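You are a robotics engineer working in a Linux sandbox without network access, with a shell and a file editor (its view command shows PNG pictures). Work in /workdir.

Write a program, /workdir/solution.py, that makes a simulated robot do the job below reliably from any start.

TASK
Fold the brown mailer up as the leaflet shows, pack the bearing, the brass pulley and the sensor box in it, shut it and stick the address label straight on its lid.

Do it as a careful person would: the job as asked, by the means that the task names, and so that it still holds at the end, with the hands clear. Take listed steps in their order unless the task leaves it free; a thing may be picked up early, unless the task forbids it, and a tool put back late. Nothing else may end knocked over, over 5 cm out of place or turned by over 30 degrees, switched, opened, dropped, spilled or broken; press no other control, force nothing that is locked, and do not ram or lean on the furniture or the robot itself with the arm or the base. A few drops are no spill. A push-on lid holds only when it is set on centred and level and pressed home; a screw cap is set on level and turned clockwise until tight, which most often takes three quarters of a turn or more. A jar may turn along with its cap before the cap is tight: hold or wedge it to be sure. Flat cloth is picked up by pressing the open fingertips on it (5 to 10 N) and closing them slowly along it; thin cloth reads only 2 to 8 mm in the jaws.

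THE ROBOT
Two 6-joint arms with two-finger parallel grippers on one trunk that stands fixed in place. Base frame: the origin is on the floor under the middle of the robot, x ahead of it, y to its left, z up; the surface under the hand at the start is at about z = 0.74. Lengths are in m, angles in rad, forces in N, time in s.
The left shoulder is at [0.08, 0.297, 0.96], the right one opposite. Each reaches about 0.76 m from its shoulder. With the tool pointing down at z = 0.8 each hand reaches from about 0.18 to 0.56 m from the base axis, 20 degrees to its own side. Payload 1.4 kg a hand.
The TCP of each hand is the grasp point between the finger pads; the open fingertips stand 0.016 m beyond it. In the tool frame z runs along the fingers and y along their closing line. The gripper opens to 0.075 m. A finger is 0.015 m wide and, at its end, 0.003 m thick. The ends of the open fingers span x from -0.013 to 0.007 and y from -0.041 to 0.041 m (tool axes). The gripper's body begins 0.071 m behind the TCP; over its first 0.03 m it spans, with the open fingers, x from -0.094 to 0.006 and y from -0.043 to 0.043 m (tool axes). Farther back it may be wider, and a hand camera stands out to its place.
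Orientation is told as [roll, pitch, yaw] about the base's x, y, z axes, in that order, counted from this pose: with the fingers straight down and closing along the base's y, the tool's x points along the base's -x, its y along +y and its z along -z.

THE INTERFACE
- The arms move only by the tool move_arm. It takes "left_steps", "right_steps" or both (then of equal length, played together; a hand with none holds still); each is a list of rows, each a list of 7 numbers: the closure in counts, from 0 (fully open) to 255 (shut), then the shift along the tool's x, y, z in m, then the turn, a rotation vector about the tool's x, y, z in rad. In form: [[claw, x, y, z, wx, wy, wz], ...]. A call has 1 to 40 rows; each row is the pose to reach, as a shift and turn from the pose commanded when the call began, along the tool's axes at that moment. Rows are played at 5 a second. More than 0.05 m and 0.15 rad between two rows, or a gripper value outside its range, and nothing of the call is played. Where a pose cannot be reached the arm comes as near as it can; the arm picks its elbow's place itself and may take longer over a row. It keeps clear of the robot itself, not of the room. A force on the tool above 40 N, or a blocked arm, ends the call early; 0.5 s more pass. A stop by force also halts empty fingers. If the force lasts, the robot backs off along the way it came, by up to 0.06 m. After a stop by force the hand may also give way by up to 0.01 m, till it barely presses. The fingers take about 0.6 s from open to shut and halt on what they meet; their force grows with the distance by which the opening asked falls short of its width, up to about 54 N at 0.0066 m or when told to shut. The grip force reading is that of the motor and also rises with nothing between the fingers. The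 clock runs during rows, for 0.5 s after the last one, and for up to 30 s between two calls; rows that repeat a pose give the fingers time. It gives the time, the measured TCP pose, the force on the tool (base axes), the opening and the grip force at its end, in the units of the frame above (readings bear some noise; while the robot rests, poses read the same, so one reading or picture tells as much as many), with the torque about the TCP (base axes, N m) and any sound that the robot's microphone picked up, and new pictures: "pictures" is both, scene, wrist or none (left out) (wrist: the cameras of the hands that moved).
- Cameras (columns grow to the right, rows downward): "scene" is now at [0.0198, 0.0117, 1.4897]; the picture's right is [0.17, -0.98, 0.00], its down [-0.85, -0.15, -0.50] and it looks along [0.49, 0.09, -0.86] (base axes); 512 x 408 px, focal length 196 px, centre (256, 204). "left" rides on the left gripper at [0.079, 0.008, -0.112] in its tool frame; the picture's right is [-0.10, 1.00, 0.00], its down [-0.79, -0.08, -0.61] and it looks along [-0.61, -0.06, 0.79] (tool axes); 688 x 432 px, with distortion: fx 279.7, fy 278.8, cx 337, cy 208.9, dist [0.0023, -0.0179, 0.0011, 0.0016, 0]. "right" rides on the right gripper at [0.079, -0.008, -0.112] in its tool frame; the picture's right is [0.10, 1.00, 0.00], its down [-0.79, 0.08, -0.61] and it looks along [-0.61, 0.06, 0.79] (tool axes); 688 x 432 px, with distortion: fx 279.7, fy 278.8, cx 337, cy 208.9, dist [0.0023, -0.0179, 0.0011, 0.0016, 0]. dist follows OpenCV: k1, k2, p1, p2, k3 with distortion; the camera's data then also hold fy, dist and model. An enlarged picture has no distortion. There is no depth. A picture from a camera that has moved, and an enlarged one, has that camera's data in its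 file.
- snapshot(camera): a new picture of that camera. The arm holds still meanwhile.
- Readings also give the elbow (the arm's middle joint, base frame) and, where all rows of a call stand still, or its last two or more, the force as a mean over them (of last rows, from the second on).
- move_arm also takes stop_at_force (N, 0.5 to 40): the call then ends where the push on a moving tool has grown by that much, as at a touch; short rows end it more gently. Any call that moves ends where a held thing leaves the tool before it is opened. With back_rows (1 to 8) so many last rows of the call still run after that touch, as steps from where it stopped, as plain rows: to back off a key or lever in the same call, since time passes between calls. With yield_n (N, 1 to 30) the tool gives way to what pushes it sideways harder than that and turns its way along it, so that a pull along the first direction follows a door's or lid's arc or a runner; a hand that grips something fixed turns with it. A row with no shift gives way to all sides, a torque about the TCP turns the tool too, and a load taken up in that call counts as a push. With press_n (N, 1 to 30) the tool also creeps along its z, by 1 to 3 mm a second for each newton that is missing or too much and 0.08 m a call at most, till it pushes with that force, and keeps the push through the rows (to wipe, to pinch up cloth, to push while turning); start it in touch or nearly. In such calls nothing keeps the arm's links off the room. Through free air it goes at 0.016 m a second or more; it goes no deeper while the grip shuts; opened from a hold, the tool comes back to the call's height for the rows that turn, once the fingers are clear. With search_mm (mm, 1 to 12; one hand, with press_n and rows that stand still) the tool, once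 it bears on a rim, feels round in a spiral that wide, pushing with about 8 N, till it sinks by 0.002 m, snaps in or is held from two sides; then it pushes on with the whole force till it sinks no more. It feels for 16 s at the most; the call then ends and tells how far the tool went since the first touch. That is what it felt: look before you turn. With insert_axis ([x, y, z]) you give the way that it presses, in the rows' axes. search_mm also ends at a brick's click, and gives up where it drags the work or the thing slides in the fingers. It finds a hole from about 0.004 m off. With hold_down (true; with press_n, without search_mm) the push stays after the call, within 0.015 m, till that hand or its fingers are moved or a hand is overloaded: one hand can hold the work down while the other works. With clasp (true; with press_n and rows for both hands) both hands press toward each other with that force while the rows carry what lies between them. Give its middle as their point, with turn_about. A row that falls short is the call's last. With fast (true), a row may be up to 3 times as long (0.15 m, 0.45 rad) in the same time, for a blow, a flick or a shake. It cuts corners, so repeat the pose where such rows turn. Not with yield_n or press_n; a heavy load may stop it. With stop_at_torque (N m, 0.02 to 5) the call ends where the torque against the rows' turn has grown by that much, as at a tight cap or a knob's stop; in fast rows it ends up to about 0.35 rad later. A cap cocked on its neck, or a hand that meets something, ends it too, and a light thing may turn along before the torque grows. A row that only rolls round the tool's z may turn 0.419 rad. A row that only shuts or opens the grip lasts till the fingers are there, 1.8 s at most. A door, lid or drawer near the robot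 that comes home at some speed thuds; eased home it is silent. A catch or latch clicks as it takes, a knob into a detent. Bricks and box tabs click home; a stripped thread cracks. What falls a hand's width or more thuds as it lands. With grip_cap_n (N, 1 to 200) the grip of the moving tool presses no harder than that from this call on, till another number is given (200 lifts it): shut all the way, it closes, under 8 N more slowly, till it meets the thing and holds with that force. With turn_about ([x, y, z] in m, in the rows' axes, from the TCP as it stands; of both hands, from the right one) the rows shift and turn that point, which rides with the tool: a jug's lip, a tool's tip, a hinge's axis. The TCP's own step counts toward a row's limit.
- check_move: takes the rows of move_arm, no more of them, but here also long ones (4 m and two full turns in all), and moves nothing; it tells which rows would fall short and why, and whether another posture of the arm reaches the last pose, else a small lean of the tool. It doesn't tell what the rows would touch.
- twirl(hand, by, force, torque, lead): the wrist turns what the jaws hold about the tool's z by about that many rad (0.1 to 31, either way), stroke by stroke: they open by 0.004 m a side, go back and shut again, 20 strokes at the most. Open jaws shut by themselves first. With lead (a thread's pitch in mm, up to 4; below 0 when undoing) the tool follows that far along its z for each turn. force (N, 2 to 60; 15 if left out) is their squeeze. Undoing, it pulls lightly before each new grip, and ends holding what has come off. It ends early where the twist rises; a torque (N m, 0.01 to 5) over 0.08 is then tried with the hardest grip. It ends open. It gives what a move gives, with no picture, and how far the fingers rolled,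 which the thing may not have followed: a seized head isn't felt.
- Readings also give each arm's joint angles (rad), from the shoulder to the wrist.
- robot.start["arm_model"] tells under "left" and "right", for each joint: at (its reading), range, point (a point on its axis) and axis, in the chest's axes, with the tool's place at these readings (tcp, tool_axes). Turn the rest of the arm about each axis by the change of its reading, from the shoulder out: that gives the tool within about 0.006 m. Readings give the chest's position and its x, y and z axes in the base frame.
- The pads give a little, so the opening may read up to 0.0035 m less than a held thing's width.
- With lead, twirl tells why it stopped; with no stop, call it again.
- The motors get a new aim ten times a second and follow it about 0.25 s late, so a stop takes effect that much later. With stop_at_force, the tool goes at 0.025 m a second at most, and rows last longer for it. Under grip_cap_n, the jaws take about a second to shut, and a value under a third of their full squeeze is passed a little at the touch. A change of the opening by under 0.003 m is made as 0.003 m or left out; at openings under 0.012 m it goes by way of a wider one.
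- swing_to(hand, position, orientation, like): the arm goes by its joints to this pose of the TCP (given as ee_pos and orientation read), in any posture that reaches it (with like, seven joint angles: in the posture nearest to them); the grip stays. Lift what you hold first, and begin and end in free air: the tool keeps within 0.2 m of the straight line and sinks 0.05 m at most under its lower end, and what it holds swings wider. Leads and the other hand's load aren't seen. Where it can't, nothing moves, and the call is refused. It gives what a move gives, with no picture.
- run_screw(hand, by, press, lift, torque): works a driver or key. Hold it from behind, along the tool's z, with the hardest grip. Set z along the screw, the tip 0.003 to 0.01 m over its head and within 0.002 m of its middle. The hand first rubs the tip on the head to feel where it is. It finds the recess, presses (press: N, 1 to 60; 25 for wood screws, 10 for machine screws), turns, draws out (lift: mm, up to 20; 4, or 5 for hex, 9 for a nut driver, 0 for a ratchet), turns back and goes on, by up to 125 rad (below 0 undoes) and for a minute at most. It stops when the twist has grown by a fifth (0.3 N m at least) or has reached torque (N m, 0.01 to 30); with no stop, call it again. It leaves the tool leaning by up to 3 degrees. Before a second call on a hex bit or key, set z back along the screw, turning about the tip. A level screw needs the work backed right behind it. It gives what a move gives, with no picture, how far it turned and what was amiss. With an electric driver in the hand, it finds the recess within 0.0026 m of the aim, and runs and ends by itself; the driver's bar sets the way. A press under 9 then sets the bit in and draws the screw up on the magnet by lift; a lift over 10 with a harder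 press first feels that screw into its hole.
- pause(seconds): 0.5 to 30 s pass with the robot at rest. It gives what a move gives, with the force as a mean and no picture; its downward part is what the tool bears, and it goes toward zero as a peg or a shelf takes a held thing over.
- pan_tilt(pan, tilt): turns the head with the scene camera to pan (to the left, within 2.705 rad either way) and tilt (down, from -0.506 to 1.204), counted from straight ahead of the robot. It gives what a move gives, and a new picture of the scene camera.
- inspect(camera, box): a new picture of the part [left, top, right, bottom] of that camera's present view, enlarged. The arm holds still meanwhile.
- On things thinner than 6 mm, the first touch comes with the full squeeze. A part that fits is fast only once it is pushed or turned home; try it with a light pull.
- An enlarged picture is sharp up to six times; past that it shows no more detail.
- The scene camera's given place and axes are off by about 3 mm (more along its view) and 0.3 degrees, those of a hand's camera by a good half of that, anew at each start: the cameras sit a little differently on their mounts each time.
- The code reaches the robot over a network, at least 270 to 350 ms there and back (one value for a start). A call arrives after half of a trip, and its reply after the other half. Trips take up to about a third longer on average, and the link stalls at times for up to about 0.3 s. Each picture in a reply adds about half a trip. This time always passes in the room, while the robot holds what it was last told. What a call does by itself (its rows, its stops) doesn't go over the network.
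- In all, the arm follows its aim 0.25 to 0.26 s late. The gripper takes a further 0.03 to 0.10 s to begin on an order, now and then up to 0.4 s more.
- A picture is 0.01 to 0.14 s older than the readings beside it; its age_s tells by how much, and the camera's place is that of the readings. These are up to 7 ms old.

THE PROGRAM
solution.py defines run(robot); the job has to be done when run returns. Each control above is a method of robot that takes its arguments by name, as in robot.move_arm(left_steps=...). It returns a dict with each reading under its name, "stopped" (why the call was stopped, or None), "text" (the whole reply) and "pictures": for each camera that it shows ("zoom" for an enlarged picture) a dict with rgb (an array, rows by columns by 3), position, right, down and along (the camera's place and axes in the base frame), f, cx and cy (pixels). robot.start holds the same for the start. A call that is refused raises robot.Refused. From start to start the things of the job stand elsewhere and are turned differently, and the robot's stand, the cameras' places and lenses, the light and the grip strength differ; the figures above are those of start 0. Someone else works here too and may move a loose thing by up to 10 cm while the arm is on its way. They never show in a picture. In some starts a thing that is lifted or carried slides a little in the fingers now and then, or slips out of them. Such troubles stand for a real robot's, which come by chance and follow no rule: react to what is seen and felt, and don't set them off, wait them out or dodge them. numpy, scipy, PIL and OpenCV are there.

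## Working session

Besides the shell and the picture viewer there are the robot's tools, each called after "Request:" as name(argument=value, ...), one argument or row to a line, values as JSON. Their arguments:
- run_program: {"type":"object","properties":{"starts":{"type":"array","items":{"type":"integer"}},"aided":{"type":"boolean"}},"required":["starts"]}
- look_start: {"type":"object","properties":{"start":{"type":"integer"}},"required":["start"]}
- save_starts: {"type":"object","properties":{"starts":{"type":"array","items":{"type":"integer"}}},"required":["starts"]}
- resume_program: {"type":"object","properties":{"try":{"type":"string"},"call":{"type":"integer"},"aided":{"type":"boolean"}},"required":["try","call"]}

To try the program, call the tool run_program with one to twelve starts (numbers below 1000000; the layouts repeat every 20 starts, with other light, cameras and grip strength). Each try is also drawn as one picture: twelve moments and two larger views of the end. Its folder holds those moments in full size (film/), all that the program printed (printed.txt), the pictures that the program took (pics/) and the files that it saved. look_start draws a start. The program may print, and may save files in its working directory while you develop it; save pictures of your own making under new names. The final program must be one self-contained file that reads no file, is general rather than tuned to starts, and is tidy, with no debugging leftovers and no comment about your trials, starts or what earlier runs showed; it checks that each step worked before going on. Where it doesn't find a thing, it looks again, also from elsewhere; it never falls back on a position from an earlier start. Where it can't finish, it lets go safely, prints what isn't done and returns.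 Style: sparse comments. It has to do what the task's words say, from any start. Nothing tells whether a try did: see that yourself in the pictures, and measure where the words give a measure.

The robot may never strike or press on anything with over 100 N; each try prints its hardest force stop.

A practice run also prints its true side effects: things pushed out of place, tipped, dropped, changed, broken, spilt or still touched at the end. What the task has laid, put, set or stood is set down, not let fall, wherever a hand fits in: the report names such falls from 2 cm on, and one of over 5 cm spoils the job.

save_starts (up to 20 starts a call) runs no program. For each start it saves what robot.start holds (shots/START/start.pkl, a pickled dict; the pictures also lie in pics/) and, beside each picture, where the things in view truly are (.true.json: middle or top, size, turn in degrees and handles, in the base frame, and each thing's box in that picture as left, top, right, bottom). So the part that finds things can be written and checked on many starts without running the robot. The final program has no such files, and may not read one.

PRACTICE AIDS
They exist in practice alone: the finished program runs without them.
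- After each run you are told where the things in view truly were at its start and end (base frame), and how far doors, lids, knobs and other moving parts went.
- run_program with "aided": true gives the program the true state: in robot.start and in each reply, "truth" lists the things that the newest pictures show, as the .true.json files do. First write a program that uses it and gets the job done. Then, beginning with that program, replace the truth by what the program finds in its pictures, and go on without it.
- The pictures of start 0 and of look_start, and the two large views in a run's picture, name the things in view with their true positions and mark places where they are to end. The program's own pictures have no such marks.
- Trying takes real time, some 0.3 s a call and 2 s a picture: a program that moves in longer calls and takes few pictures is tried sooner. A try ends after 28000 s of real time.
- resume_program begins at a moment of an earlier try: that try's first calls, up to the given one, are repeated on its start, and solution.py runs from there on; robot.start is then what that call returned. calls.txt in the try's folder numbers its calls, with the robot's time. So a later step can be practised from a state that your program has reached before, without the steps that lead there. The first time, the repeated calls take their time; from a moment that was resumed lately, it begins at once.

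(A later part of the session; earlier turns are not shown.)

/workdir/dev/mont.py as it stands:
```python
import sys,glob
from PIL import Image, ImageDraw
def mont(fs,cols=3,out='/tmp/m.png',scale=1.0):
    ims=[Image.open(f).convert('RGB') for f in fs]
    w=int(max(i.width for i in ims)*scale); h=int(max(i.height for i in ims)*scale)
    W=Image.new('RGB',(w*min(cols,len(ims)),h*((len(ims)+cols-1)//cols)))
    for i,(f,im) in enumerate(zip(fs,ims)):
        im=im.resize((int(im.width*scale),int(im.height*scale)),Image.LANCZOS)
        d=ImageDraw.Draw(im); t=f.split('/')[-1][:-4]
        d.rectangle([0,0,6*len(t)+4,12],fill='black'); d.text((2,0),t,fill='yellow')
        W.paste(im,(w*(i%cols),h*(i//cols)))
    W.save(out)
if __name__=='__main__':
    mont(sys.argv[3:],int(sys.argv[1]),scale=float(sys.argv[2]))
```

```bash
cd /workdir; ./lg 097_start189 | tail -42 | cut -c1-190; echo; ./lg 097_start181 | tail -48 | cut -c1-190; echo; ./lg 097_start180 | tail -75 | cut -c1-190
```

```text
211 look (413 6 -88) seen 0.76 err(-3 2 -0.4) lid=-3 | 
212 bearing 0.63 (427 -29) err(-1 2) tilt 0 at [35. 12.]
== bearing: call 213 sim 580 real 1303
218 pulley 0.74 (439 359) err(-4 13) tilt 0 space 66 grip [ 0. 23. 0. 0.08]
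223 [594] shut: l(353 37 6) e(1 0 -1) g41 F(-1 1 2)
225 [597] lifted: l(353 37 42) e(1 -1 0) g41 F(0 -1 -3)
226 [599] beside: l(214 -32 46) e(-1 0 3) g41 F(0 1 -2)
227 look (414 6 -88) seen 0.77 err(-2 2 -0.1) lid=-3 | bw=89 fw=89 lbe=89 liw=85 low=90 lwt=94 riw=94
230 [606] over: l(2 -13 76) e(-2 1 1) g41 F(2 -1 -2)
234 [612] there: l(-32 -19 21) e(3 -3 0) g41 F(1 -1 -1)
235 [614] down: l(-34 -17 9) e(1 -1 5) g41 F(0 0 1)
238 look (414 5 -88) seen 0.76 err(-2 1 -0.2) lid=-3 | 
239 pulley 0.67 (393 -30) err(-1 2) tilt 0 at [ 35. -22.]
== pulley: call 240 sim 626 real 1379
246 sensor box 0.75 (229 266) err(-4 10 0) tilt 0 space 14 grip [70. 0. 0. 0.08]
250 [642] shut: l(264 -179 10) e(-1 -1 -1) g44 F(1 1 0)
252 [644] lifted: l(265 -178 47) e(0 0 0) g44 F(0 0 -3)
254 [650] parked [0.5 0.32] True: l(311 94 48) e(-1 1 1) g44 F(-1 2 0)
257 sensor box 0.96 (505 307) err(-2 3 0) tilt 0 
261 sensor box 0.78 (505 317) err(-2 13 0) tilt 0 space 45 grip [ 0. 36. 0. 0.08]
266 [673] shut: l(309 102 12) e(0 -2 -2) g44 F(0 0 0)
268 [675] lifted: l(310 105 49) e(1 0 -1) g44 F(0 -1 -2)
269 [678] beside: l(216 -11 53) e(1 4 2) g44 F(-1 2 -1)
270 look (414 5 -88) seen 0.75 err(-2 1 0.1) lid=-3 | bw=89 fw=89 lbe=89 liw=85 low=90 lwt=94 riw=94
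273 [684] over: l(28 1 81) e(1 -2 -2) g44 F(0 0 0)
277 [689] there: l(27 7 30) e(0 1 1) g44 F(2 -2 0)
278 [691] down: l(26 9 16) e(-1 3 4) g44 F(1 0 0)
281 look (414 5 -88) seen 0.76 err(-2 1 -0.2) lid=-3 | 
282 sensor box 0.63 (416 30) err(-1 3 1) tilt 0 at [-24. 2.]
== sensor: call 283 sim 703 real 1495
285 [716] lid held: l(58 55 109) e(2 2 -2) g2 F(-1 3 5)
286 [720] wing over: r(49 47 110) e(-3 -6 -2) g55 F(4 -6 0) l(58 55 110) e(2 2 -2) g2 F(-1 5 5)
288 [726] wing free: r(167 -21 113) e(2 -1 -1) g0 F(0 2 0) l(57 55 110) e(1 2 -2) g2 F(0 3 4)
289 look (413 8 -91) seen 0.68 err(-2 2 0.0) right wing=81 | bw=90 lbe=89 liw=85 low=90 lwt=94 rlw=84 rwt=85
290 [733] flap pinched: l(58 53 110) e(2 2 -2) g2 F(-1 3 5) r(-8 51 167) e(2 0 -1) g2 F(0 -5 7)
292 [738] wing over: l(64 73 117) e(12 20 6) g54 F(6 4 0) r(-5 37 166) e(5 -13 -2) g2 F(3 -1 11)
293 [741] wing squeezed: l(63 54 81) e(11 3 -30) g0 F(0 1 2) r(-5 42 167) e(5 -8 -1) g2 F(2 -1 10)
295 [746] wing over: l(64 71 115) e(12 18 4) g54 F(5 3 0) r(-4 37 166) e(6 -13 -2) g2 F(2 -1 11)
296 [748] wing squeezed: l(62 51 80) e(10 0 -31) g0 F(0 2 2) r(-4 40 166) e(6 -10 -1) g2 F(2 -1 9)
298 [754] wing over: l(68 70 115) e(16 17 4) g54 F(6 2 0) r(-2 38 166) e(8 -12 -2) g2 F(2 -2 12)
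299 [756] wing squeezed: l(63 51 81) e(11 -1 -30) g0 F(-1 2 1) r(-2 39 166) e(8 -11 -2) g2 F(3 -2 10)
FAILED a wing of the lid does not fold

242 [626] over: l(5 -15 73) e(1 -1 -2) g39 F(1 -3 -1)
246 [633] there: l(-38 -13 21) e(-3 2 0) g39 F(3 -2 -1)
247 [635] down: l(-40 -13 11) e(-5 2 7) g39 F(0 -1 2)
250 look (415 5 -83) seen 0.94 err(-2 -5 -0.2) lid=-4 | 
251 pulley 0.72 (404 -36) err(0 -6) tilt 0 at [ 40. -16.]
== pulley: call 252 sim 647 real 1398
257 sensor box 0.65 (501 377) err(1 -14 -2) tilt 0 space 45 grip [359. 36. 0. 0.08]
261 [661] shut: l(357 131 13) e(-1 -2 -2) g44 F(0 0 1)
263 [664] lifted: l(357 133 50) e(-1 0 -1) g44 F(-1 -1 0)
264 [667] beside: l(218 -12 53) e(3 2 2) g44 F(0 4 -1)
265 look (415 5 -83) seen 0.94 err(-2 -5 -0.2) lid=-4 | bw=89 fw=89 lbe=89 lfe=89 liw=98 low=90 lwt=81
268 [674] over: l(28 1 81) e(1 -2 -3) g44 F(0 1 -1)
272 [679] there: l(26 6 30) e(-1 0 1) g44 F(1 -1 -1)
273 [681] down: l(24 8 18) e(-3 2 6) g44 F(2 -1 4)
276 look (415 5 -83) seen 0.94 err(-2 -5 -0.3) lid=-4 | 
277 sensor box 0.69 (418 28) err(-1 -5 0) tilt 0 at [-22. 5.]
== sensor: call 278 sim 693 real 1470
280 [706] lid held: l(53 53 107) e(-3 0 -3) g2 F(1 -1 6)
281 [710] wing over: r(46 47 107) e(-6 -6 -1) g54 F(2 0 -1) l(54 52 107) e(-2 -1 -3) g2 F(0 1 8)
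283 [717] wing free: r(165 -19 108) e(0 1 -1) g0 F(0 -1 0) l(53 53 107) e(-3 0 -3) g2 F(0 0 7)
284 look (419 6 -85) seen 0.88 err(-3 -5 0.1) right wing=84 | bw=90 lbe=89 liw=98 low=90 lwt=81 rlw=87 rwt=88
285 [724] flap pinched: l(55 46 107) e(-3 0 -3) g2 F(0 2 7) r(-6 53 160) e(4 3 -5) g2 F(-1 4 8)
287 [730] wing over: l(53 52 107) e(1 -1 -3) g54 F(2 -6 0) r(-7 52 159) e(3 1 -5) g2 F(0 -1 9)
288 [733] wing squeezed: l(51 44 103) e(-1 -8 -7) g5 F(1 0 8) r(-7 52 159) e(3 2 -5) g2 F(1 -1 9)
== wings: call 289 sim 735 real 1561
294 [742] flap 67 r 42 give 10 force 7.0: r(-16 30 169) e(-6 -24 -19) g55 F(-3 10 3) l(53 50 104) e(1 -2 -7) g5 F(0 -3 7)
295 [744] flap 115 r 35 give 17 force 5.5: r(-6 30 138) e(4 -1 -22) g55 F(-1 2 5) l(52 47 104) e(0 -5 -7) g5 F(1 0 7)
296 [746] flap held: r(-9 41 139) e(1 10 5) g26 F(2 -2 2) l(52 44 103) e(0 -7 -7) g5 F(0 -2 7)
!! 2 of 3 ["rightn: row 3 (row 3: the arm can't take that pose from this posture; short by 0.01 m and 0.0 rad)"]
302 [756] flap 93 r 33 give 18 force 4.5: r(0 29 151) e(10 -7 -13) g55 F(0 3 1) l(52 46 103) e(0 -6 -7) g5 F(0 -2 6)
303 [757] flap 114 r 32 give 20 force 3.0: r(0 31 140) e(10 3 -3) g54 F(-1 2 3) l(52 45 103) e(0 -7 -7) g5 F(0 -1 6)
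304 [760] flap held: r(-1 38 141) e(9 9 7) g26 F(-1 4 0) l(52 43 103) e(0 -9 -7) g5 F(-1 -1 8)
310 [769] flap 103 r 33 give 20 force 4.5: r(-1 26 145) e(9 -9 -18) g54 F(0 2 0) l(52 45 103) e(0 -7 -7) g5 F(0 -1 7)
311 [771] flap held: r(-2 38 140) e(8 8 6) g26 F(-1 4 1) l(52 43 103) e(0 -9 -7) g5 F(0 -1 5)
== flap: call 311 sim 771 real 1666
312 [777] flap squeezed: r(-3 37 139) e(7 7 5) g26 F(1 1 1)
313 [780] lowered: r(-7 -23 95) e(3 -2 2) g27 F(1 0 5)
314 [782] entered: r(-8 -39 66) e(2 -6 -2) g27 F(2 0 4)
315 [785] unrolled: r(-5 -54 69) e(5 -1 1) g56 F(-1 2 3)
316 [786] home: r(-4 -58 52) e(6 -3 3) g57 F(1 -2 15)
317 [790] off: r(-3 -59 147) e(7 -4 -3) g56 F(1 -2 -1)
320 look (421 8 -83) seen 0.97 err(-2 -6 0.3) | lfe=89 liw=97 llw=103 low=90 lwt=82 rfe=89 riw=90 rlw=88 row=90 rwt=89
321 look (423 4 -83) seen 0.72 err(0 -10 0.2) lid=52 | liw=97 llw=103 low=90 lwt=82 rbe=89 rfe=89 riw=90 rlw=88 row=90 rwt=89
325 look (417 32 -89) seen 0.96 err(-2 -6 -0.0) | lbe=90 lfe=89 liw=97 llw=103 low=90 lwt=82 rlw=88 row=90 rwt=89 tf=-8
326 look (421 30 -89) seen 0.66 err(2 -8 -0.4) lid=53 | lfe=89 liw=97 llw=103 low=90 lwt=82 rfe=89 riw=90 rlw=88 row=90 rwt=89
330 look (417 35 -90) seen 0.95 err(-2 -5 0.3) | lbe=90 lfe=89 liw=97 llw=103 low=90 lwt=82 rfe=89 rlw=88 row=90 rwt=89
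331 look (421 34 -90) seen 0.59 err(2 -6 -0.1) lid=54 | lfe=89 liw=97 llw=103 low=90 lwt=82 rfe=89 riw=90 rlw=88 row=90 rwt=89
FAILED the lid does not stay shut

 83 [204] slid: l(132 64 6) e(-1 -11 2) g0 F(2 -4 4) r(139 -68 -2) e(7 -4 -1) g0 F(3 2 4)
 84 [206] trimmed: l(131 70 7) e(-2 -14 3) g0 F(2 -5 4) r(136 -67 -2) e(9 -6 -1) g0 F(4 -1 4)
 87 look (356 48 -86) seen 0.96 err(-1 0 0.2) | 
 87 [213] space 1:
== blank: call 88 sim 215 real 377
 93 look (356 48 -86) seen 0.96 err(-1 0 0.2) | 
 93 [230] space 1:
cal [6, 6] [ 1.5 -1.7 2.6 -3.3 1.3 -0. ] [-0.9 3.7 -4.6 5.8 -2.1 -3.7] [-0.7 3.8 2.3]
== cal2: call 94 sim 239 real 418
 96 look (356 48 -86) seen 0.93 err(-1 0 0.2) front=1 right front ear=0 | 
 96 [244] space 2:
 98 [255] edge: r(90 -69 8) e(-8 0 0) g70 F(5 0 -1) l(40 -23 6) e(4 1 0) g0 F(1 0 22)
100 [264] ear pinched: r(97 -90 14) e(1 -2 1) g2 F(0 -1 1) l(40 -23 6) e(4 1 0) g0 F(0 0 21)
101 [267] lifted: r(99 -50 36) e(2 7 -1) g3 F(6 -5 -4) l(41 -22 6) e(5 2 0) g0 F(2 1 22)
104 look (357 50 -86) seen 0.72 err(-1 1 -0.1) front=23 right front ear=26 | fw=26 rfe=25
105 [280] pushed: r(73 -30 38) e(1 13 5) g34 F(1 -5 -3) l(40 -21 6) e(5 4 0) g0 F(1 0 23)
106 [283] gripped: r(71 -45 33) e(-1 12 4) g3 F(-1 1 2) l(40 -21 6) e(5 4 0) g0 F(1 0 22)
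108 [289] bent: r(72 -17 18) e(0 10 1) g3 F(2 -9 9)
109 [293] released: r(75 -60 73) e(3 -5 -7) g30 F(0 1 -3)
111 look (362 54 -85) seen 0.91 err(-2 1 0.2) front=66 right front ear=-2 | rfe=4.7
== front: call 112 sim 298 real 534
114 [308] edge: r(88 170 8) e(1 -1 0) g71 F(6 1 -2) l(58 145 5) e(3 -5 -1) g0 F(0 -1 21)
116 [318] wing pinched: r(96 163 7) e(4 -2 -4) g3 F(0 0 1) l(58 145 5) e(3 -5 -1) g0 F(1 1 20)
119 [336] moved: r(97 127 75) e(5 1 -1) g3 F(0 -1 0) l(134 -3 4) e(2 2 -1) g0 F(0 0 25)
120 [340] wall 136: r(93 -16 80) e(-5 5 6) g3 F(-5 3 2) l(133 -4 4) e(1 1 -1) g0 F(1 1 22)
122 [349] wall down: r(93 -26 69) e(-5 5 12) g3 F(0 -1 5) l(50 6 29) e(5 -6 7) g0 F(0 6 19)
125 [358] released: r(133 25 129) e(0 -1 -5) g30 F(0 5 0) l(164 -19 113) e(-1 1 1) g0 F(-1 1 1)
127 look (406 75 -114) seen 0.75 err(-2 1 0.5) back=83 lid=1 right wing=-2 | fw=71 rbe=-10 rfe=4.8 rlw=-2.4
== back: call 128 sim 365 real 688
131 look (410 88 -90) seen 0.78 err(-2 1 0.4) back=79 lid=2 | bw=81 fw=86 lbe=-10 rfe=5
== take: call 132 sim 376 real 718
134 [383] ear over: r(89 16 13) e(3 -2 -3) g0 F(2 -3 3)
135 [384] ear free: r(146 22 60) e(2 -3 -6) g0 F(-1 2 -2)
137 [391] ear over: r(54 -42 9) e(2 -8 -3) g0 F(0 2 1)
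138 [394] ear free: r(140 -21 55) e(1 -1 -6) g0 F(-1 1 -1)
140 [400] ear over: r(50 50 30) e(-2 13 13) g0 F(2 -1 1)
141 [402] ear free: r(139 21 62) e(0 -1 -6) g0 F(-2 1 -2)
143 look (410 88 -90) seen 0.74 err(-2 1 0.3) back=68 lid=0 right wing=-3 | fw=86 lbe=-10 rfe=88
145 [414] ear down: r(84 22 18) e(-1 -3 -7) g2 F(-2 4 10)
146 [416] let go: r(88 -4 70) e(3 0 -6) g30 F(-1 1 -1)
148 look (411 87 -90) seen 0.77 err(-1 1 -0.1) back=82 lid=-0 right wing=-4 | fw=86 lbe=-10 rfe=88 rlw=-2.4
== ears1: call 149 sim 422 real 862
151 [430] edge: r(161 -28 10) e(-5 -1 -2) g71 F(5 0 -1) l(60 -58 29) e(1 0 0) g3 F(0 0 18)
152 [434] top bent: r(65 -32 38) e(-8 -5 -3) g70 F(2 -1 0)
154 look (411 87 -90) seen 0.72 err(-1 1 0.1) right top=0 | fw=86 lbe=-10 rfe=88 rlw=-2.4
156 [447] edge: r(160 -28 10) e(-5 -1 -3) g71 F(7 0 -1) l(60 -58 29) e(1 0 0) g3 F(2 -1 19)
157 [451] top bent: r(76 -28 38) e(2 -1 -4) g70 F(3 0 2)
159 look (411 87 -90) seen 0.69 err(-2 1 0.3) right top=62 | fw=86 lbe=-10 rfe=88 riw=2.4 rlw=-2.4 rwt=64
162 [462] side ajar: r(72 -22 83) e(-20 2 13) g73 F(1 0 -1)
163 [466] side up: r(41 -24 81) e(-19 0 16) g73 F(1 -1 0)
164 [470] side up: r(41 -23 82) e(-20 1 17) g73 F(1 -1 0)
165 [474] side up: r(41 -22 84) e(-20 2 18) g73 F(1 0 1)
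167 look (411 88 -90) seen 0.69 err(-2 1 0.4) right outer=-0 back=82 lid=-0 | fw=86 lbe=-10 rfe=71 rlw=-2.4 rwt=49
!! stopped in row 8 (right hand): the force on the tool passed its limit at 40 N (the reading 7 of 9 []
171 [494] side ajar: r(71 -28 85) e(-23 -4 16) g75 F(0 0 -2)
172 [498] side up: r(42 -25 82) e(-19 -1 16) g75 F(0 1 1)
173 [502] side up: r(43 -27 81) e(-18 -3 15) g75 F(2 -1 1)
174 [506] side up: r(42 -27 81) e(-19 -3 16) g75 F(1 -1 1)
177 look (416 97 -88) seen 0.68 err(-2 1 0.2) right outer=-1 back=81 lid=-0 | bw=82 fw=86 lbe=-10 rfe=91 rwt=26
180 [526] side ajar: r(73 -27 79) e(-22 -3 11) g75 F(0 1 0)
181 [530] side up: r(43 -24 78) e(-17 0 13) g75 F(0 -1 1)
182 [534] side up: r(43 -25 78) e(-18 0 13) g75 F(1 -2 -2)
183 [537] side up: r(42 -24 79) e(-18 0 14) g75 F(1 0 -1)
185 look (416 97 -88) seen 0.67 err(-2 1 0.0) right outer=1 back=81 lid=-0 | fw=86 lbe=-10 rfe=67 rlw=-2.4 rwt=26
188 [556] side ajar: r(71 -27 79) e(-22 -3 10) g75 F(-1 0 -1)
189 [560] side up: r(44 -26 74) e(-16 -2 9) g75 F(2 -1 1)
191 look (416 96 -88) seen 0.67 err(-2 1 -0.0) right outer=-1 back=82 lid=-0 | fw=86 lbe=-10 rfe=83 rlw=-2.3 rwt=26
194 [578] side ajar: r(76 -27 76) e(-20 -3 8) g75 F(0 -1 -2)
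195 [582] side up: r(45 -25 74) e(-15 -1 9) g75 F(2 -1 1)
197 look (416 96 -88) seen 0.66 err(-2 1 -0.1) right outer=-1 back=81 lid=-0 | fw=86 lbe=-10 rfe=83 rlw=-2.3 rwt=34
200 [600] side ajar: r(71 -29 79) e(-23 -5 10) g75 F(0 0 0)
201 [604] side up: r(42 -25 77) e(-18 -1 12) g75 F(1 0 0)
202 [608] side up: r(43 -26 75) e(-17 -2 10) g75 F(3 -3 1)
204 look (416 96 -88) seen 0.66 err(-2 2 0.4) right outer=-1 back=82 lid=-1 | fw=86 lbe=-10 rfe=83 rlw=-2.3 rwt=23
FAILED a side wall does not latch
```

```bash
cd /workdir; for s in 189 181 180; do ls runs/097_start$s/pics | grep png | tail -14 | tr '\n' ' '; echo; ls runs/097_start$s/film | tr '\n' ' '; echo; done; ./lg 097_start180 | head -60 | cut -c1-170
```

```text
251_zoom.png 252_zoom.png 258_left.png 267_zoom.png 279_zoom.png 280_zoom.png 287_left.png 299_zoom.png 303_left.png 313_zoom.png 324_zoom.png 325_zoom.png 333_zoom.png 348_scene.png 
00_0s.png 01_23s.png 02_60s.png 03_97s.png 04_143s.png 05_189s.png 06_244s.png 07_309s.png 08_388s.png 09_541s.png 10_673s.png 11_770s.png 
293_zoom.png 294_zoom.png 300_left.png 309_zoom.png 320_zoom.png 321_zoom.png 329_zoom.png 367_zoom.png 368_right.png 373_zoom.png 374_right.png 378_zoom.png 379_right.png 387_scene.png 
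00_0s.png 01_42s.png 02_75s.png 03_115s.png 04_158s.png 05_231s.png 06_288s.png 07_405s.png 08_502s.png 09_693s.png 10_810s.png 11_863s.png 
141_zoom.png 160_zoom.png 165_zoom.png 179_zoom.png 184_zoom.png 191_zoom.png 197_zoom.png 206_zoom.png 217_zoom.png 226_zoom.png 233_zoom.png 239_zoom.png 247_zoom.png 253_scene.png 
00_0s.png 01_26s.png 02_65s.png 03_91s.png 04_118s.png 05_151s.png 06_208s.png 07_270s.png 08_346s.png 09_427s.png 10_560s.png 11_633s.png 
## 097_start180
 4 look (316 121 -90) seen 0.96 err(-2 1 -0.2) | 
 6 look (316 121 -90) seen 0.96 err(-2 1 -0.2) | 
 8 bearing 0.95 (356 443) err(-2 1) tilt 0 
 8 pulley 0.83 (543 386) err(-1 2) tilt 0 
 8 sensor box 0.87 (593 257) err(-1 0 0) tilt 0 
 8 label 0.92 (511 -261) err(1 0 0) tilt 0 
== survey: call 9 sim 22 real 44
 14 look (316 121 -90) seen 0.96 err(-2 1 -0.2) | 
cal [3, 3] [ 1.8 -2.8 3. -2.6 1.5 -0.3] [-0.7 3.3 -4.6 6.1 -2. -3.4] [3. 2.8 0.4]
== cal: call 15 sim 44 real 103
places {'walls': '360 50 -90', 'right': '405 90 -90', 'left': '405 -10 -90', 'lid': '410 15 -90'} space 18 18 18 pivot 401 50 leaflet 816 44 -94 edges 200 648
== plan: call 15 sim 44 real 113
 18 sensor box 0.76 (611 260) err(17 3 0) tilt 0 space 16 grip [55. 28. 0. 0.08]
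 20 sensor box 0.95 (593 257) err(-1 0 0) tilt 0 
 23 sensor box 0.75 (611 259) err(17 2 0) tilt 0 space 16 grip [55. 28. 0. 0.08]
 28 [75] shut: l(136 281 14) e(0 2 0) g44 F(1 1 1)
 30 [78] lifted: l(135 278 49) e(-2 -1 0) g44 F(2 -5 -1)
 32 [83] parked [0.44 0.36] True: l(238 128 49) e(-1 0 0) g44 F(0 1 1)
 35 look (316 121 -90) seen 0.96 err(-2 1 -0.2) | 
 38 bearing 1.05 (356 443) err(-2 1) tilt 0 
 38 pulley 0.90 (542 386) err(-2 2) tilt 0 
 38 sensor box 0.96 (434 366) err(-2 1 0) tilt 0 
== clear: call 39 sim 96 real 207
 39 [96] cage 25 turn -0 of -0 [(array([-138, 58]), (0, 0)), (array([138, -58]), (0, 0))]:
 42 [106] landed: l(152 72 5) e(0 0 5) g0 F(0 -1 7) r(152 -72 -1) e(0 0 -1) g0 F(1 -1 4)
 43 [108] seated: l(134 59 5) e(-4 1 0) g0 F(1 2 4) r(140 -60 -1) e(2 -2 0) g0 F(2 -3 3)
 44 [110] slid: l(74 88 7) e(8 -15 4) g0 F(4 -3 6) r(200 -7 -1) e(-8 8 -1) g0 F(-1 0 2)
 45 [112] trimmed: l(71 92 7) e(11 -23 4) g0 F(3 -4 6) r(202 -8 -1) e(-13 14 0) g0 F(-3 0 3)
 48 look (354 55 -85) seen 0.96 err(-2 0 0.0) | 
 48 [118] space -2:
 48 [118] cage 25 turn -5 of -5 [(array([-138, 58]), (0, 0)), (array([138, -58]), (0, 0))]:
 52 [131] landed: l(150 76 6) e(-2 4 6) g0 F(0 0 8) r(151 -70 -1) e(-1 2 -1) g0 F(0 -1 4)
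 53 [133] seated: l(140 69 6) e(2 11 0) g0 F(3 3 4) r(142 -62 -2) e(4 -4 0) g0 F(4 -4 4)
 54 [134] slid: l(135 72 6) e(8 -3 2) g0 F(3 -3 6) r(140 -64 -2) e(2 1 -1) g0 F(3 1 4)
 55 [136] trimmed: l(130 74 7) e(10 -4 3) g0 F(4 -2 5) r(140 -64 -2) e(4 2 -1) g0 F(0 3 4)
 58 look (354 55 -85) seen 0.96 err(-2 0 -0.0) | 
 58 [142] space -1:
 58 [142] cage 25 turn -5 of -5 [(array([-138, 58]), (0, 0)), (array([138, -58]), (0, 0))]:
 62 [154] landed: l(151 73 6) e(-2 0 6) g0 F(0 -1 7) r(154 -72 -1) e(2 0 -1) g0 F(0 -1 4)
 63 [156] seated: l(129 58 6) e(-9 0 0) g0 F(1 1 0) r(137 -55 -1) e(-1 3 0) g0 F(2 -2 2)
 64 [158] slid: l(127 60 7) e(0 -15 3) g0 F(3 -3 6) r(135 -59 -2) e(-3 6 -1) g0 F(0 5 5)
 65 [159] trimmed: l(127 64 7) e(0 -23 3) g0 F(1 -5 5) r(135 -60 -1) e(-6 10 0) g0 F(-1 4 4)
 68 look (355 49 -85) seen 0.96 err(-1 0 0.4) | 
 68 [166] space -1:
 68 [166] cage 25 turn -5 of -5 [(array([-138, 58]), (0, 0)), (array([138, -58]), (0, 0))]:
 71 [177] landed: l(151 74 6) e(-1 2 6) g0 F(0 0 8) r(154 -74 -2) e(2 -2 -2) g0 F(0 -1 5)
 72 [179] seated: l(141 67 6) e(3 9 0) g0 F(3 5 4) r(142 -63 -2) e(4 -5 0) g0 F(4 0 6)
 73 [180] slid: l(140 70 7) e(8 -5 2) g0 F(2 -1 5) r(139 -65 -2) e(6 -1 0) g0 F(5 1 5)
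 74 [182] trimmed: l(140 70 7) e(13 -9 3) g0 F(3 -4 5) r(136 -66 -2) e(9 -2 -1) g0 F(4 0 4)
 77 look (355 49 -85) seen 0.96 err(-1 0 0.4) | 
 77 [189] space -1:
 77 [189] cage 25 turn -5 of -5 [(array([-138, 58]), (0, 0)), (array([138, -58]), (0, 0))]:
 81 [201] landed: l(151 74 6) e(-2 2 6) g0 F(0 2 7) r(154 -74 -1) e(2 -1 -1) g0 F(-2 0 5)
 82 [203] seated: l(133 60 6) e(-5 2 0) g0 F(1 3 3) r(144 -66 -1) e(6 -8 0) g0 F(3 -1 8)
 83 [204] slid: l(132 64 6) e(-1 -11 2) g0 F(2 -4 4) r(139 -68 -2) e(7 -4 -1) g0 F(3 2 4)
 84 [206] trimmed: l(131 70 7) e(-2 -14 3) g0 F(2 -5 4) r(136 -67 -2) e(9 -6 -1) g0 F(4 -1 4)
 87 look (356 48 -86) seen 0.96 err(-1 0 0.2) | 
 87 [213] space 1:
== blank: call 88 sim 215 real 377
```

View /workdir/runs/097_start189/film.png

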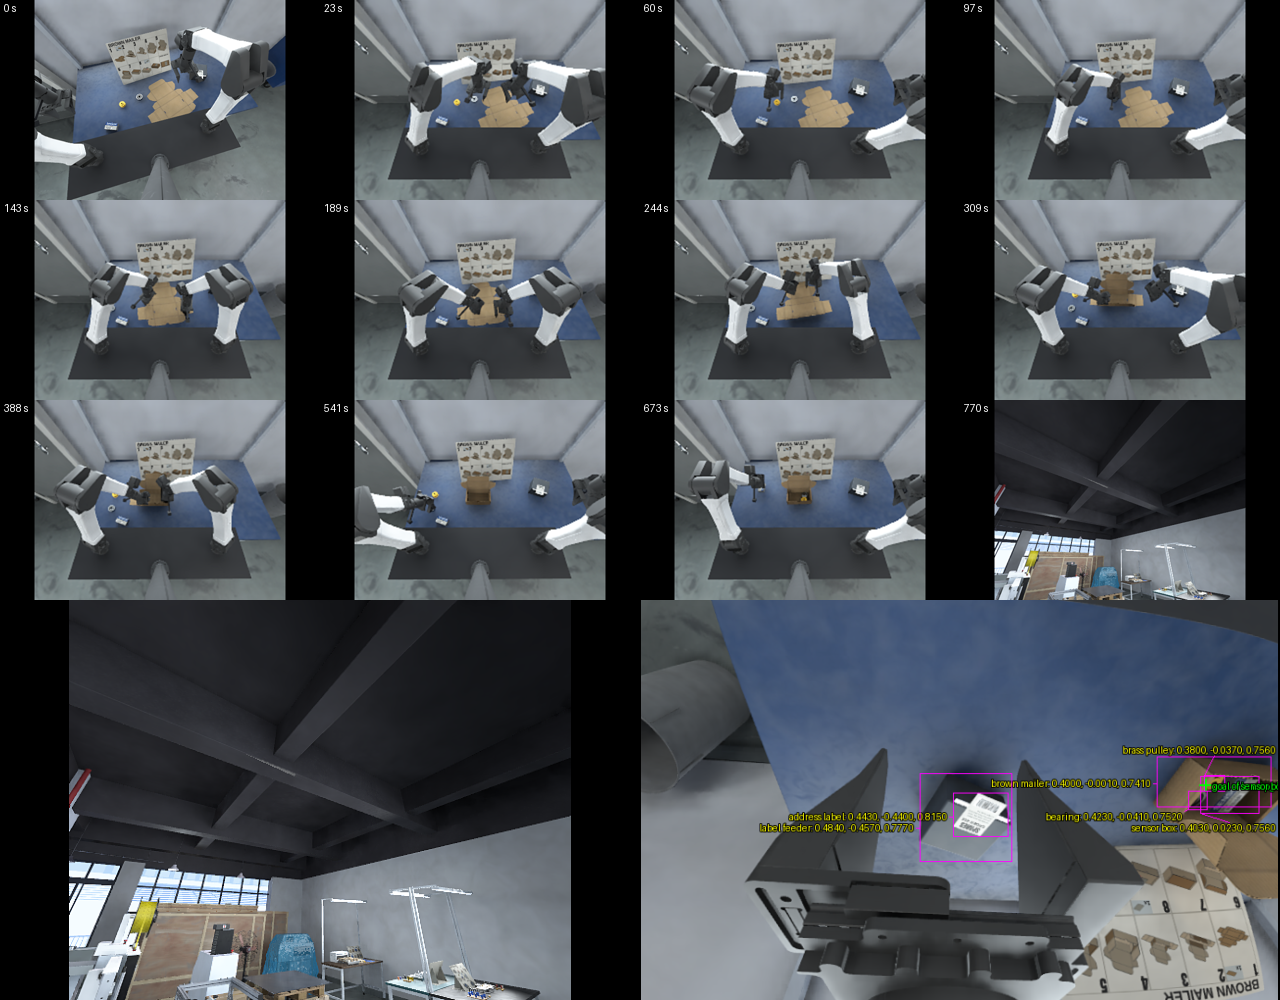

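```bash
cd /workdir; for f in runs/09[457]_*/log.txt; do echo "${f:5:12} $(grep -h 'wing squeezed' $f | tail -1 | sed -E 's/.*squeezed: (l\([^)]*\) e\([^)]*\)).*/\1/') | $(grep -hE '\] flap (-?[0-9]+|held)' $f | sed -E 's/.*\] flap (-?[0-9]+) r ([0-9]+) give (-?[0-9]+) force ([0-9.]+).*/\1,r\2,g\3,f\4/; s/.*flap held: r\([^)]*\) (e\([^)]*\)) (g[0-9]+).*/H\1\2/' | tr '\n' ' ')"; done | cut -c1-330
```

```text
094_start131 l(51 49 105) e(-1 -3 -4) | 22,r36,g2,f7.0 37,r35,g3,f7.0 59,r35,g3,f6.7 74,r32,g4,f5.4 85,r29,g5,f5.0 95,r27,g5,f5.2 104,r27,g5,f5.4 He(3 0 1)g25 
094_start132 l(51 47 102) e(-1 -5 -7) | 19,r27,g-0,f7.0 20,r28,g1,f7.4 22,r27,g1,f8.2 26,r27,g1,f9.0 63,r30,g1,f9.8 115,r53,g1,f8.3 79,r35,g-1,f4.5 93,r33,g-0,f3.0 97,r32,g1,f2.8 He(2 1 10)g26 
094_start133 l(54 48 103) e(2 -4 -6) | 24,r34,g1,f7.0 38,r33,g1,f6.8 63,r32,g1,f6.5 79,r30,g2,f5.0 92,r28,g4,f4.5 106,r27,g4,f4.4 He(2 0 5)g26 
094_start135 l(52 51 105) e(0 -1 -5) | 17,r29,g3,f7.0 20,r29,g3,f7.6 41,r28,g4,f8.4 67,r27,g6,f7.3 83,r23,g7,f5.8 94,r21,g8,f5.2 124,r47,g8,f5.4 85,r33,g3,f4.5 103,r29,g6,f3.0 He(0 0 9)g26 
094_start137 l(51 49 103) e(-1 -3 -7) | 28,r36,g1,f7.0 40,r35,g2,f6.3 61,r34,g2,f6.3 75,r31,g3,f5.2 89,r28,g4,f4.8 99,r27,g4,f4.7 He(1 1 9)g27 
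094_start138 l(50 47 104) e(-2 -5 -8) | 24,r35,g1,f7.0 37,r35,g2,f6.8 57,r33,g3,f6.6 76,r30,g4,f5.6 86,r28,g5,f4.8 94,r26,g6,f5.0 105,r26,g6,f5.6 He(3 0 0)g25 
094_start139  | 
094_start140 l(53 46 107) e(1 -5 -6) | 24,r36,g3,f7.0 41,r35,g4,f6.8 53,r33,g5,f6.1 70,r30,g5,f6.1 78,r28,g6,f5.4 86,r25,g7,f6.0 100,r23,g8,f6.5 He(4 -1 -6)g42 76,r34,g1,f4.5 92,r31,g3,f3.0 100,r30,g3,f2.6 He(1 3 10)g26 
094_start141 l(54 47 106) e(2 -4 -5) | 28,r36,g3,f7.0 41,r34,g5,f6.3 61,r33,g5,f6.2 76,r30,g6,f5.1 84,r28,g7,f4.8 91,r26,g8,f5.2 104,r26,g8,f5.9 He(2 3 5)g24 
094_start143  | 
094_start144 l(53 49 106) e(1 -3 -5) | 21,r31,g0,f7.0 27,r31,g1,f7.1 45,r30,g1,f7.9 69,r29,g2,f7.1 86,r25,g4,f5.7 95,r23,g5,f5.1 He(-1 0 4)g27 
094_start146 l(53 46 100) e(1 -6 -11) | 32,r41,g-9,f7.0 33,r40,g-8,f5.7 40,r39,g-8,f6.5 61,r39,g-8,f7.2 78,r35,g-7,f6.1 90,r31,g-5,f5.5 97,r29,g-5,f5.4 He(5 0 -1)g25 
095_start142 l(53 48 112) e(1 -4 1) | 29,r35,g4,f7.0 37,r34,g5,f6.2 59,r32,g6,f6.6 69,r30,g7,f5.3 82,r28,g8,f5.7 94,r26,g8,f5.5 102,r25,g8,f5.5 He(0 2 3)g25 
095_start145 l(54 48 101) e(2 -3 -8) | 18,r31,g2,f7.0 19,r31,g2,f7.6 24,r30,g2,f8.4 50,r30,g2,f9.2 71,r27,g4,f7.7 86,r23,g5,f6.6 100,r20,g7,f6.1 He(1 2 1)g26 
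095_start147 l(52 47 101) e(0 -5 -9) | 19,r26,g3,f7.0 21,r26,g3,f7.4 22,r26,g3,f8.2 26,r26,g3,f9.0 53,r25,g4,f9.8 83,r23,g5,f8.3 124,r38,g7,f6.8 He(9 -1 -14)g39 103,r31,g2,f4.5 He(4 0 5)g26 
095_start148 l(53 46 102) e(1 -6 -8) | 28,r35,g1,f7.0 38,r35,g2,f6.3 60,r33,g2,f6.5 72,r30,g3,f5.3 86,r27,g5,f5.2 99,r25,g6,f4.9 He(0 5 12)g26 
095_start149  | 
095_start150  | 
095_start154 l(50 46 102) e(-2 -5 -8) | 27,r37,g2,f7.0 40,r36,g3,f6.4 54,r34,g5,f6.2 69,r31,g5,f6.0 83,r28,g6,f5.6 88,r26,g8,f5.4 102,r25,g8,f6.2 He(4 0 5)g26 
095_start156 l(52 49 104) e(0 -3 -5) | 32,r36,g1,f7.0 44,r35,g2,f5.7 55,r34,g2,f5.8 70,r31,g3,f5.9 83,r29,g4,f5.4 95,r27,g5,f5.3 103,r27,g5,f5.4 He(1 2 6)g26 
095_start159 l(52 46 99) e(0 -5 -11) | 19,r29,g2,f7.0 22,r28,g2,f7.4 23,r28,g3,f8.2 33,r28,g3,f9.0 69,r29,g3,f9.3 107,r32,g5,f7.8 He(8 -2 -7)g25 
095_start163 l(55 48 103) e(3 -3 -8) | 32,r37,g2,f7.0 36,r37,g3,f5.7 53,r36,g3,f6.5 63,r34,g3,f5.9 75,r31,g4,f6.2 89,r29,g5,f6.2 100,r26,g7,f5.9 He(2 0 7)g26 
095_start166 l(54 48 99) e(2 -4 -9) | 17,r30,g1,f7.0 18,r30,g1,f7.6 24,r30,g1,f8.4 62,r34,g1,f9.2 119,r61,g0,f7.7 75,r26,g-0,f4.5 83,r24,g1,f3.4 90,r22,g2,f3.9 112,r33,g2,f4.6 He(4 0 -4)g25 
095_start169  | 
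097_start170 l(52 52 102) e(0 0 -7) | 19,r35,g5,f7.0 39,r34,g5,f7.4 52,r33,g6,f6.3 70,r29,g7,f6.3 85,r27,g9,f5.5 95,r25,g9,f5.2 104,r24,g9,f5.4 He(4 1 7)g25 
097_start171 l(52 47 103) e(0 -4 -6) | 30,r37,g2,f7.0 38,r36,g4,f6.0 61,r36,g4,f6.5 75,r33,g5,f5.2 85,r31,g6,f4.9 94,r29,g7,f5.2 103,r28,g7,f5.5 He(2 0 7)g26 
097_start172 l(54 51 105) e(2 -1 -4) | 18,r30,g-0,f7.0 21,r30,g-0,f7.6 41,r30,g-0,f8.4 64,r28,g1,f7.4 82,r24,g3,f6.0 92,r21,g5,f5.3 105,r21,g5,f5.4 He(3 0 -3)g24 
097_start173 l(53 48 103) e(1 -4 -8) | 17,r32,g-0,f7.0 27,r31,g-0,f7.7 48,r30,g1,f7.8 75,r29,g2,f6.7 93,r26,g2,f5.2 103,r25,g3,f4.5 He(2 1 1)g25 
097_start175 l(52 48 99) e(0 -4 -10) | 19,r35,g2,f7.0 33,r34,g2,f7.4 58,r32,g3,f7.1 72,r29,g5,f5.6 86,r27,g6,f5.3 95,r25,g6,f5.0 107,r27,g6,f5.4 He(4 -1 -1)g25 
097_start177 l(51 48 103) e(-1 -4 -7) | 26,r35,g3,f7.0 38,r35,g4,f6.5 61,r34,g5,f6.5 74,r31,g6,f5.1 82,r29,g6,f5.0 98,r26,g7,f5.5 He(1 0 10)g26 
097_start178 l(52 49 104) e(0 -3 -6) | 17,r30,g3,f7.0 19,r30,g3,f7.7 37,r30,g3,f8.5 62,r28,g4,f7.8 83,r24,g6,f6.3 95,r22,g7,f5.2 111,r32,g6,f5.2 He(3 0 -4)g25 
097_start180  | 
097_start181 l(51 44 103) e(-1 -8 -7) | 67,r42,g10,f7.0 115,r35,g17,f5.5 He(1 10 5)g26 93,r33,g18,f4.5 114,r32,g20,f3.0 He(9 9 7)g26 103,r33,g20,f4.5 He(8 8 6)g26 
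097_start184 l(53 47 106) e(1 -5 -6) | 33,r36,g1,f7.0 49,r35,g2,f5.6 63,r33,g3,f5.2 73,r31,g4,f4.9 86,r29,g4,f5.1 98,r27,g5,f5.0 He(2 1 9)g26 
097_start186 l(54 47 104) e(2 -4 -8) | 20,r34,g-5,f7.0 22,r33,g-5,f7.2 25,r33,g-5,f8.0 43,r33,g-5,f8.8 80,r32,g-5,f8.1 120,r38,g-2,f6.6 He(7 0 -7)g25 
097_start189 l(63 51 81) e(11 -1 -30) | 
```

```bash
cd /workdir; python3 dev/mont.py 3 0.8 runs/097_start181/pics/{329_zoom,367_zoom,368_right}.png runs/097_start180/pics/{191,197,206}_zoom.png
```

```text
(no output)
```

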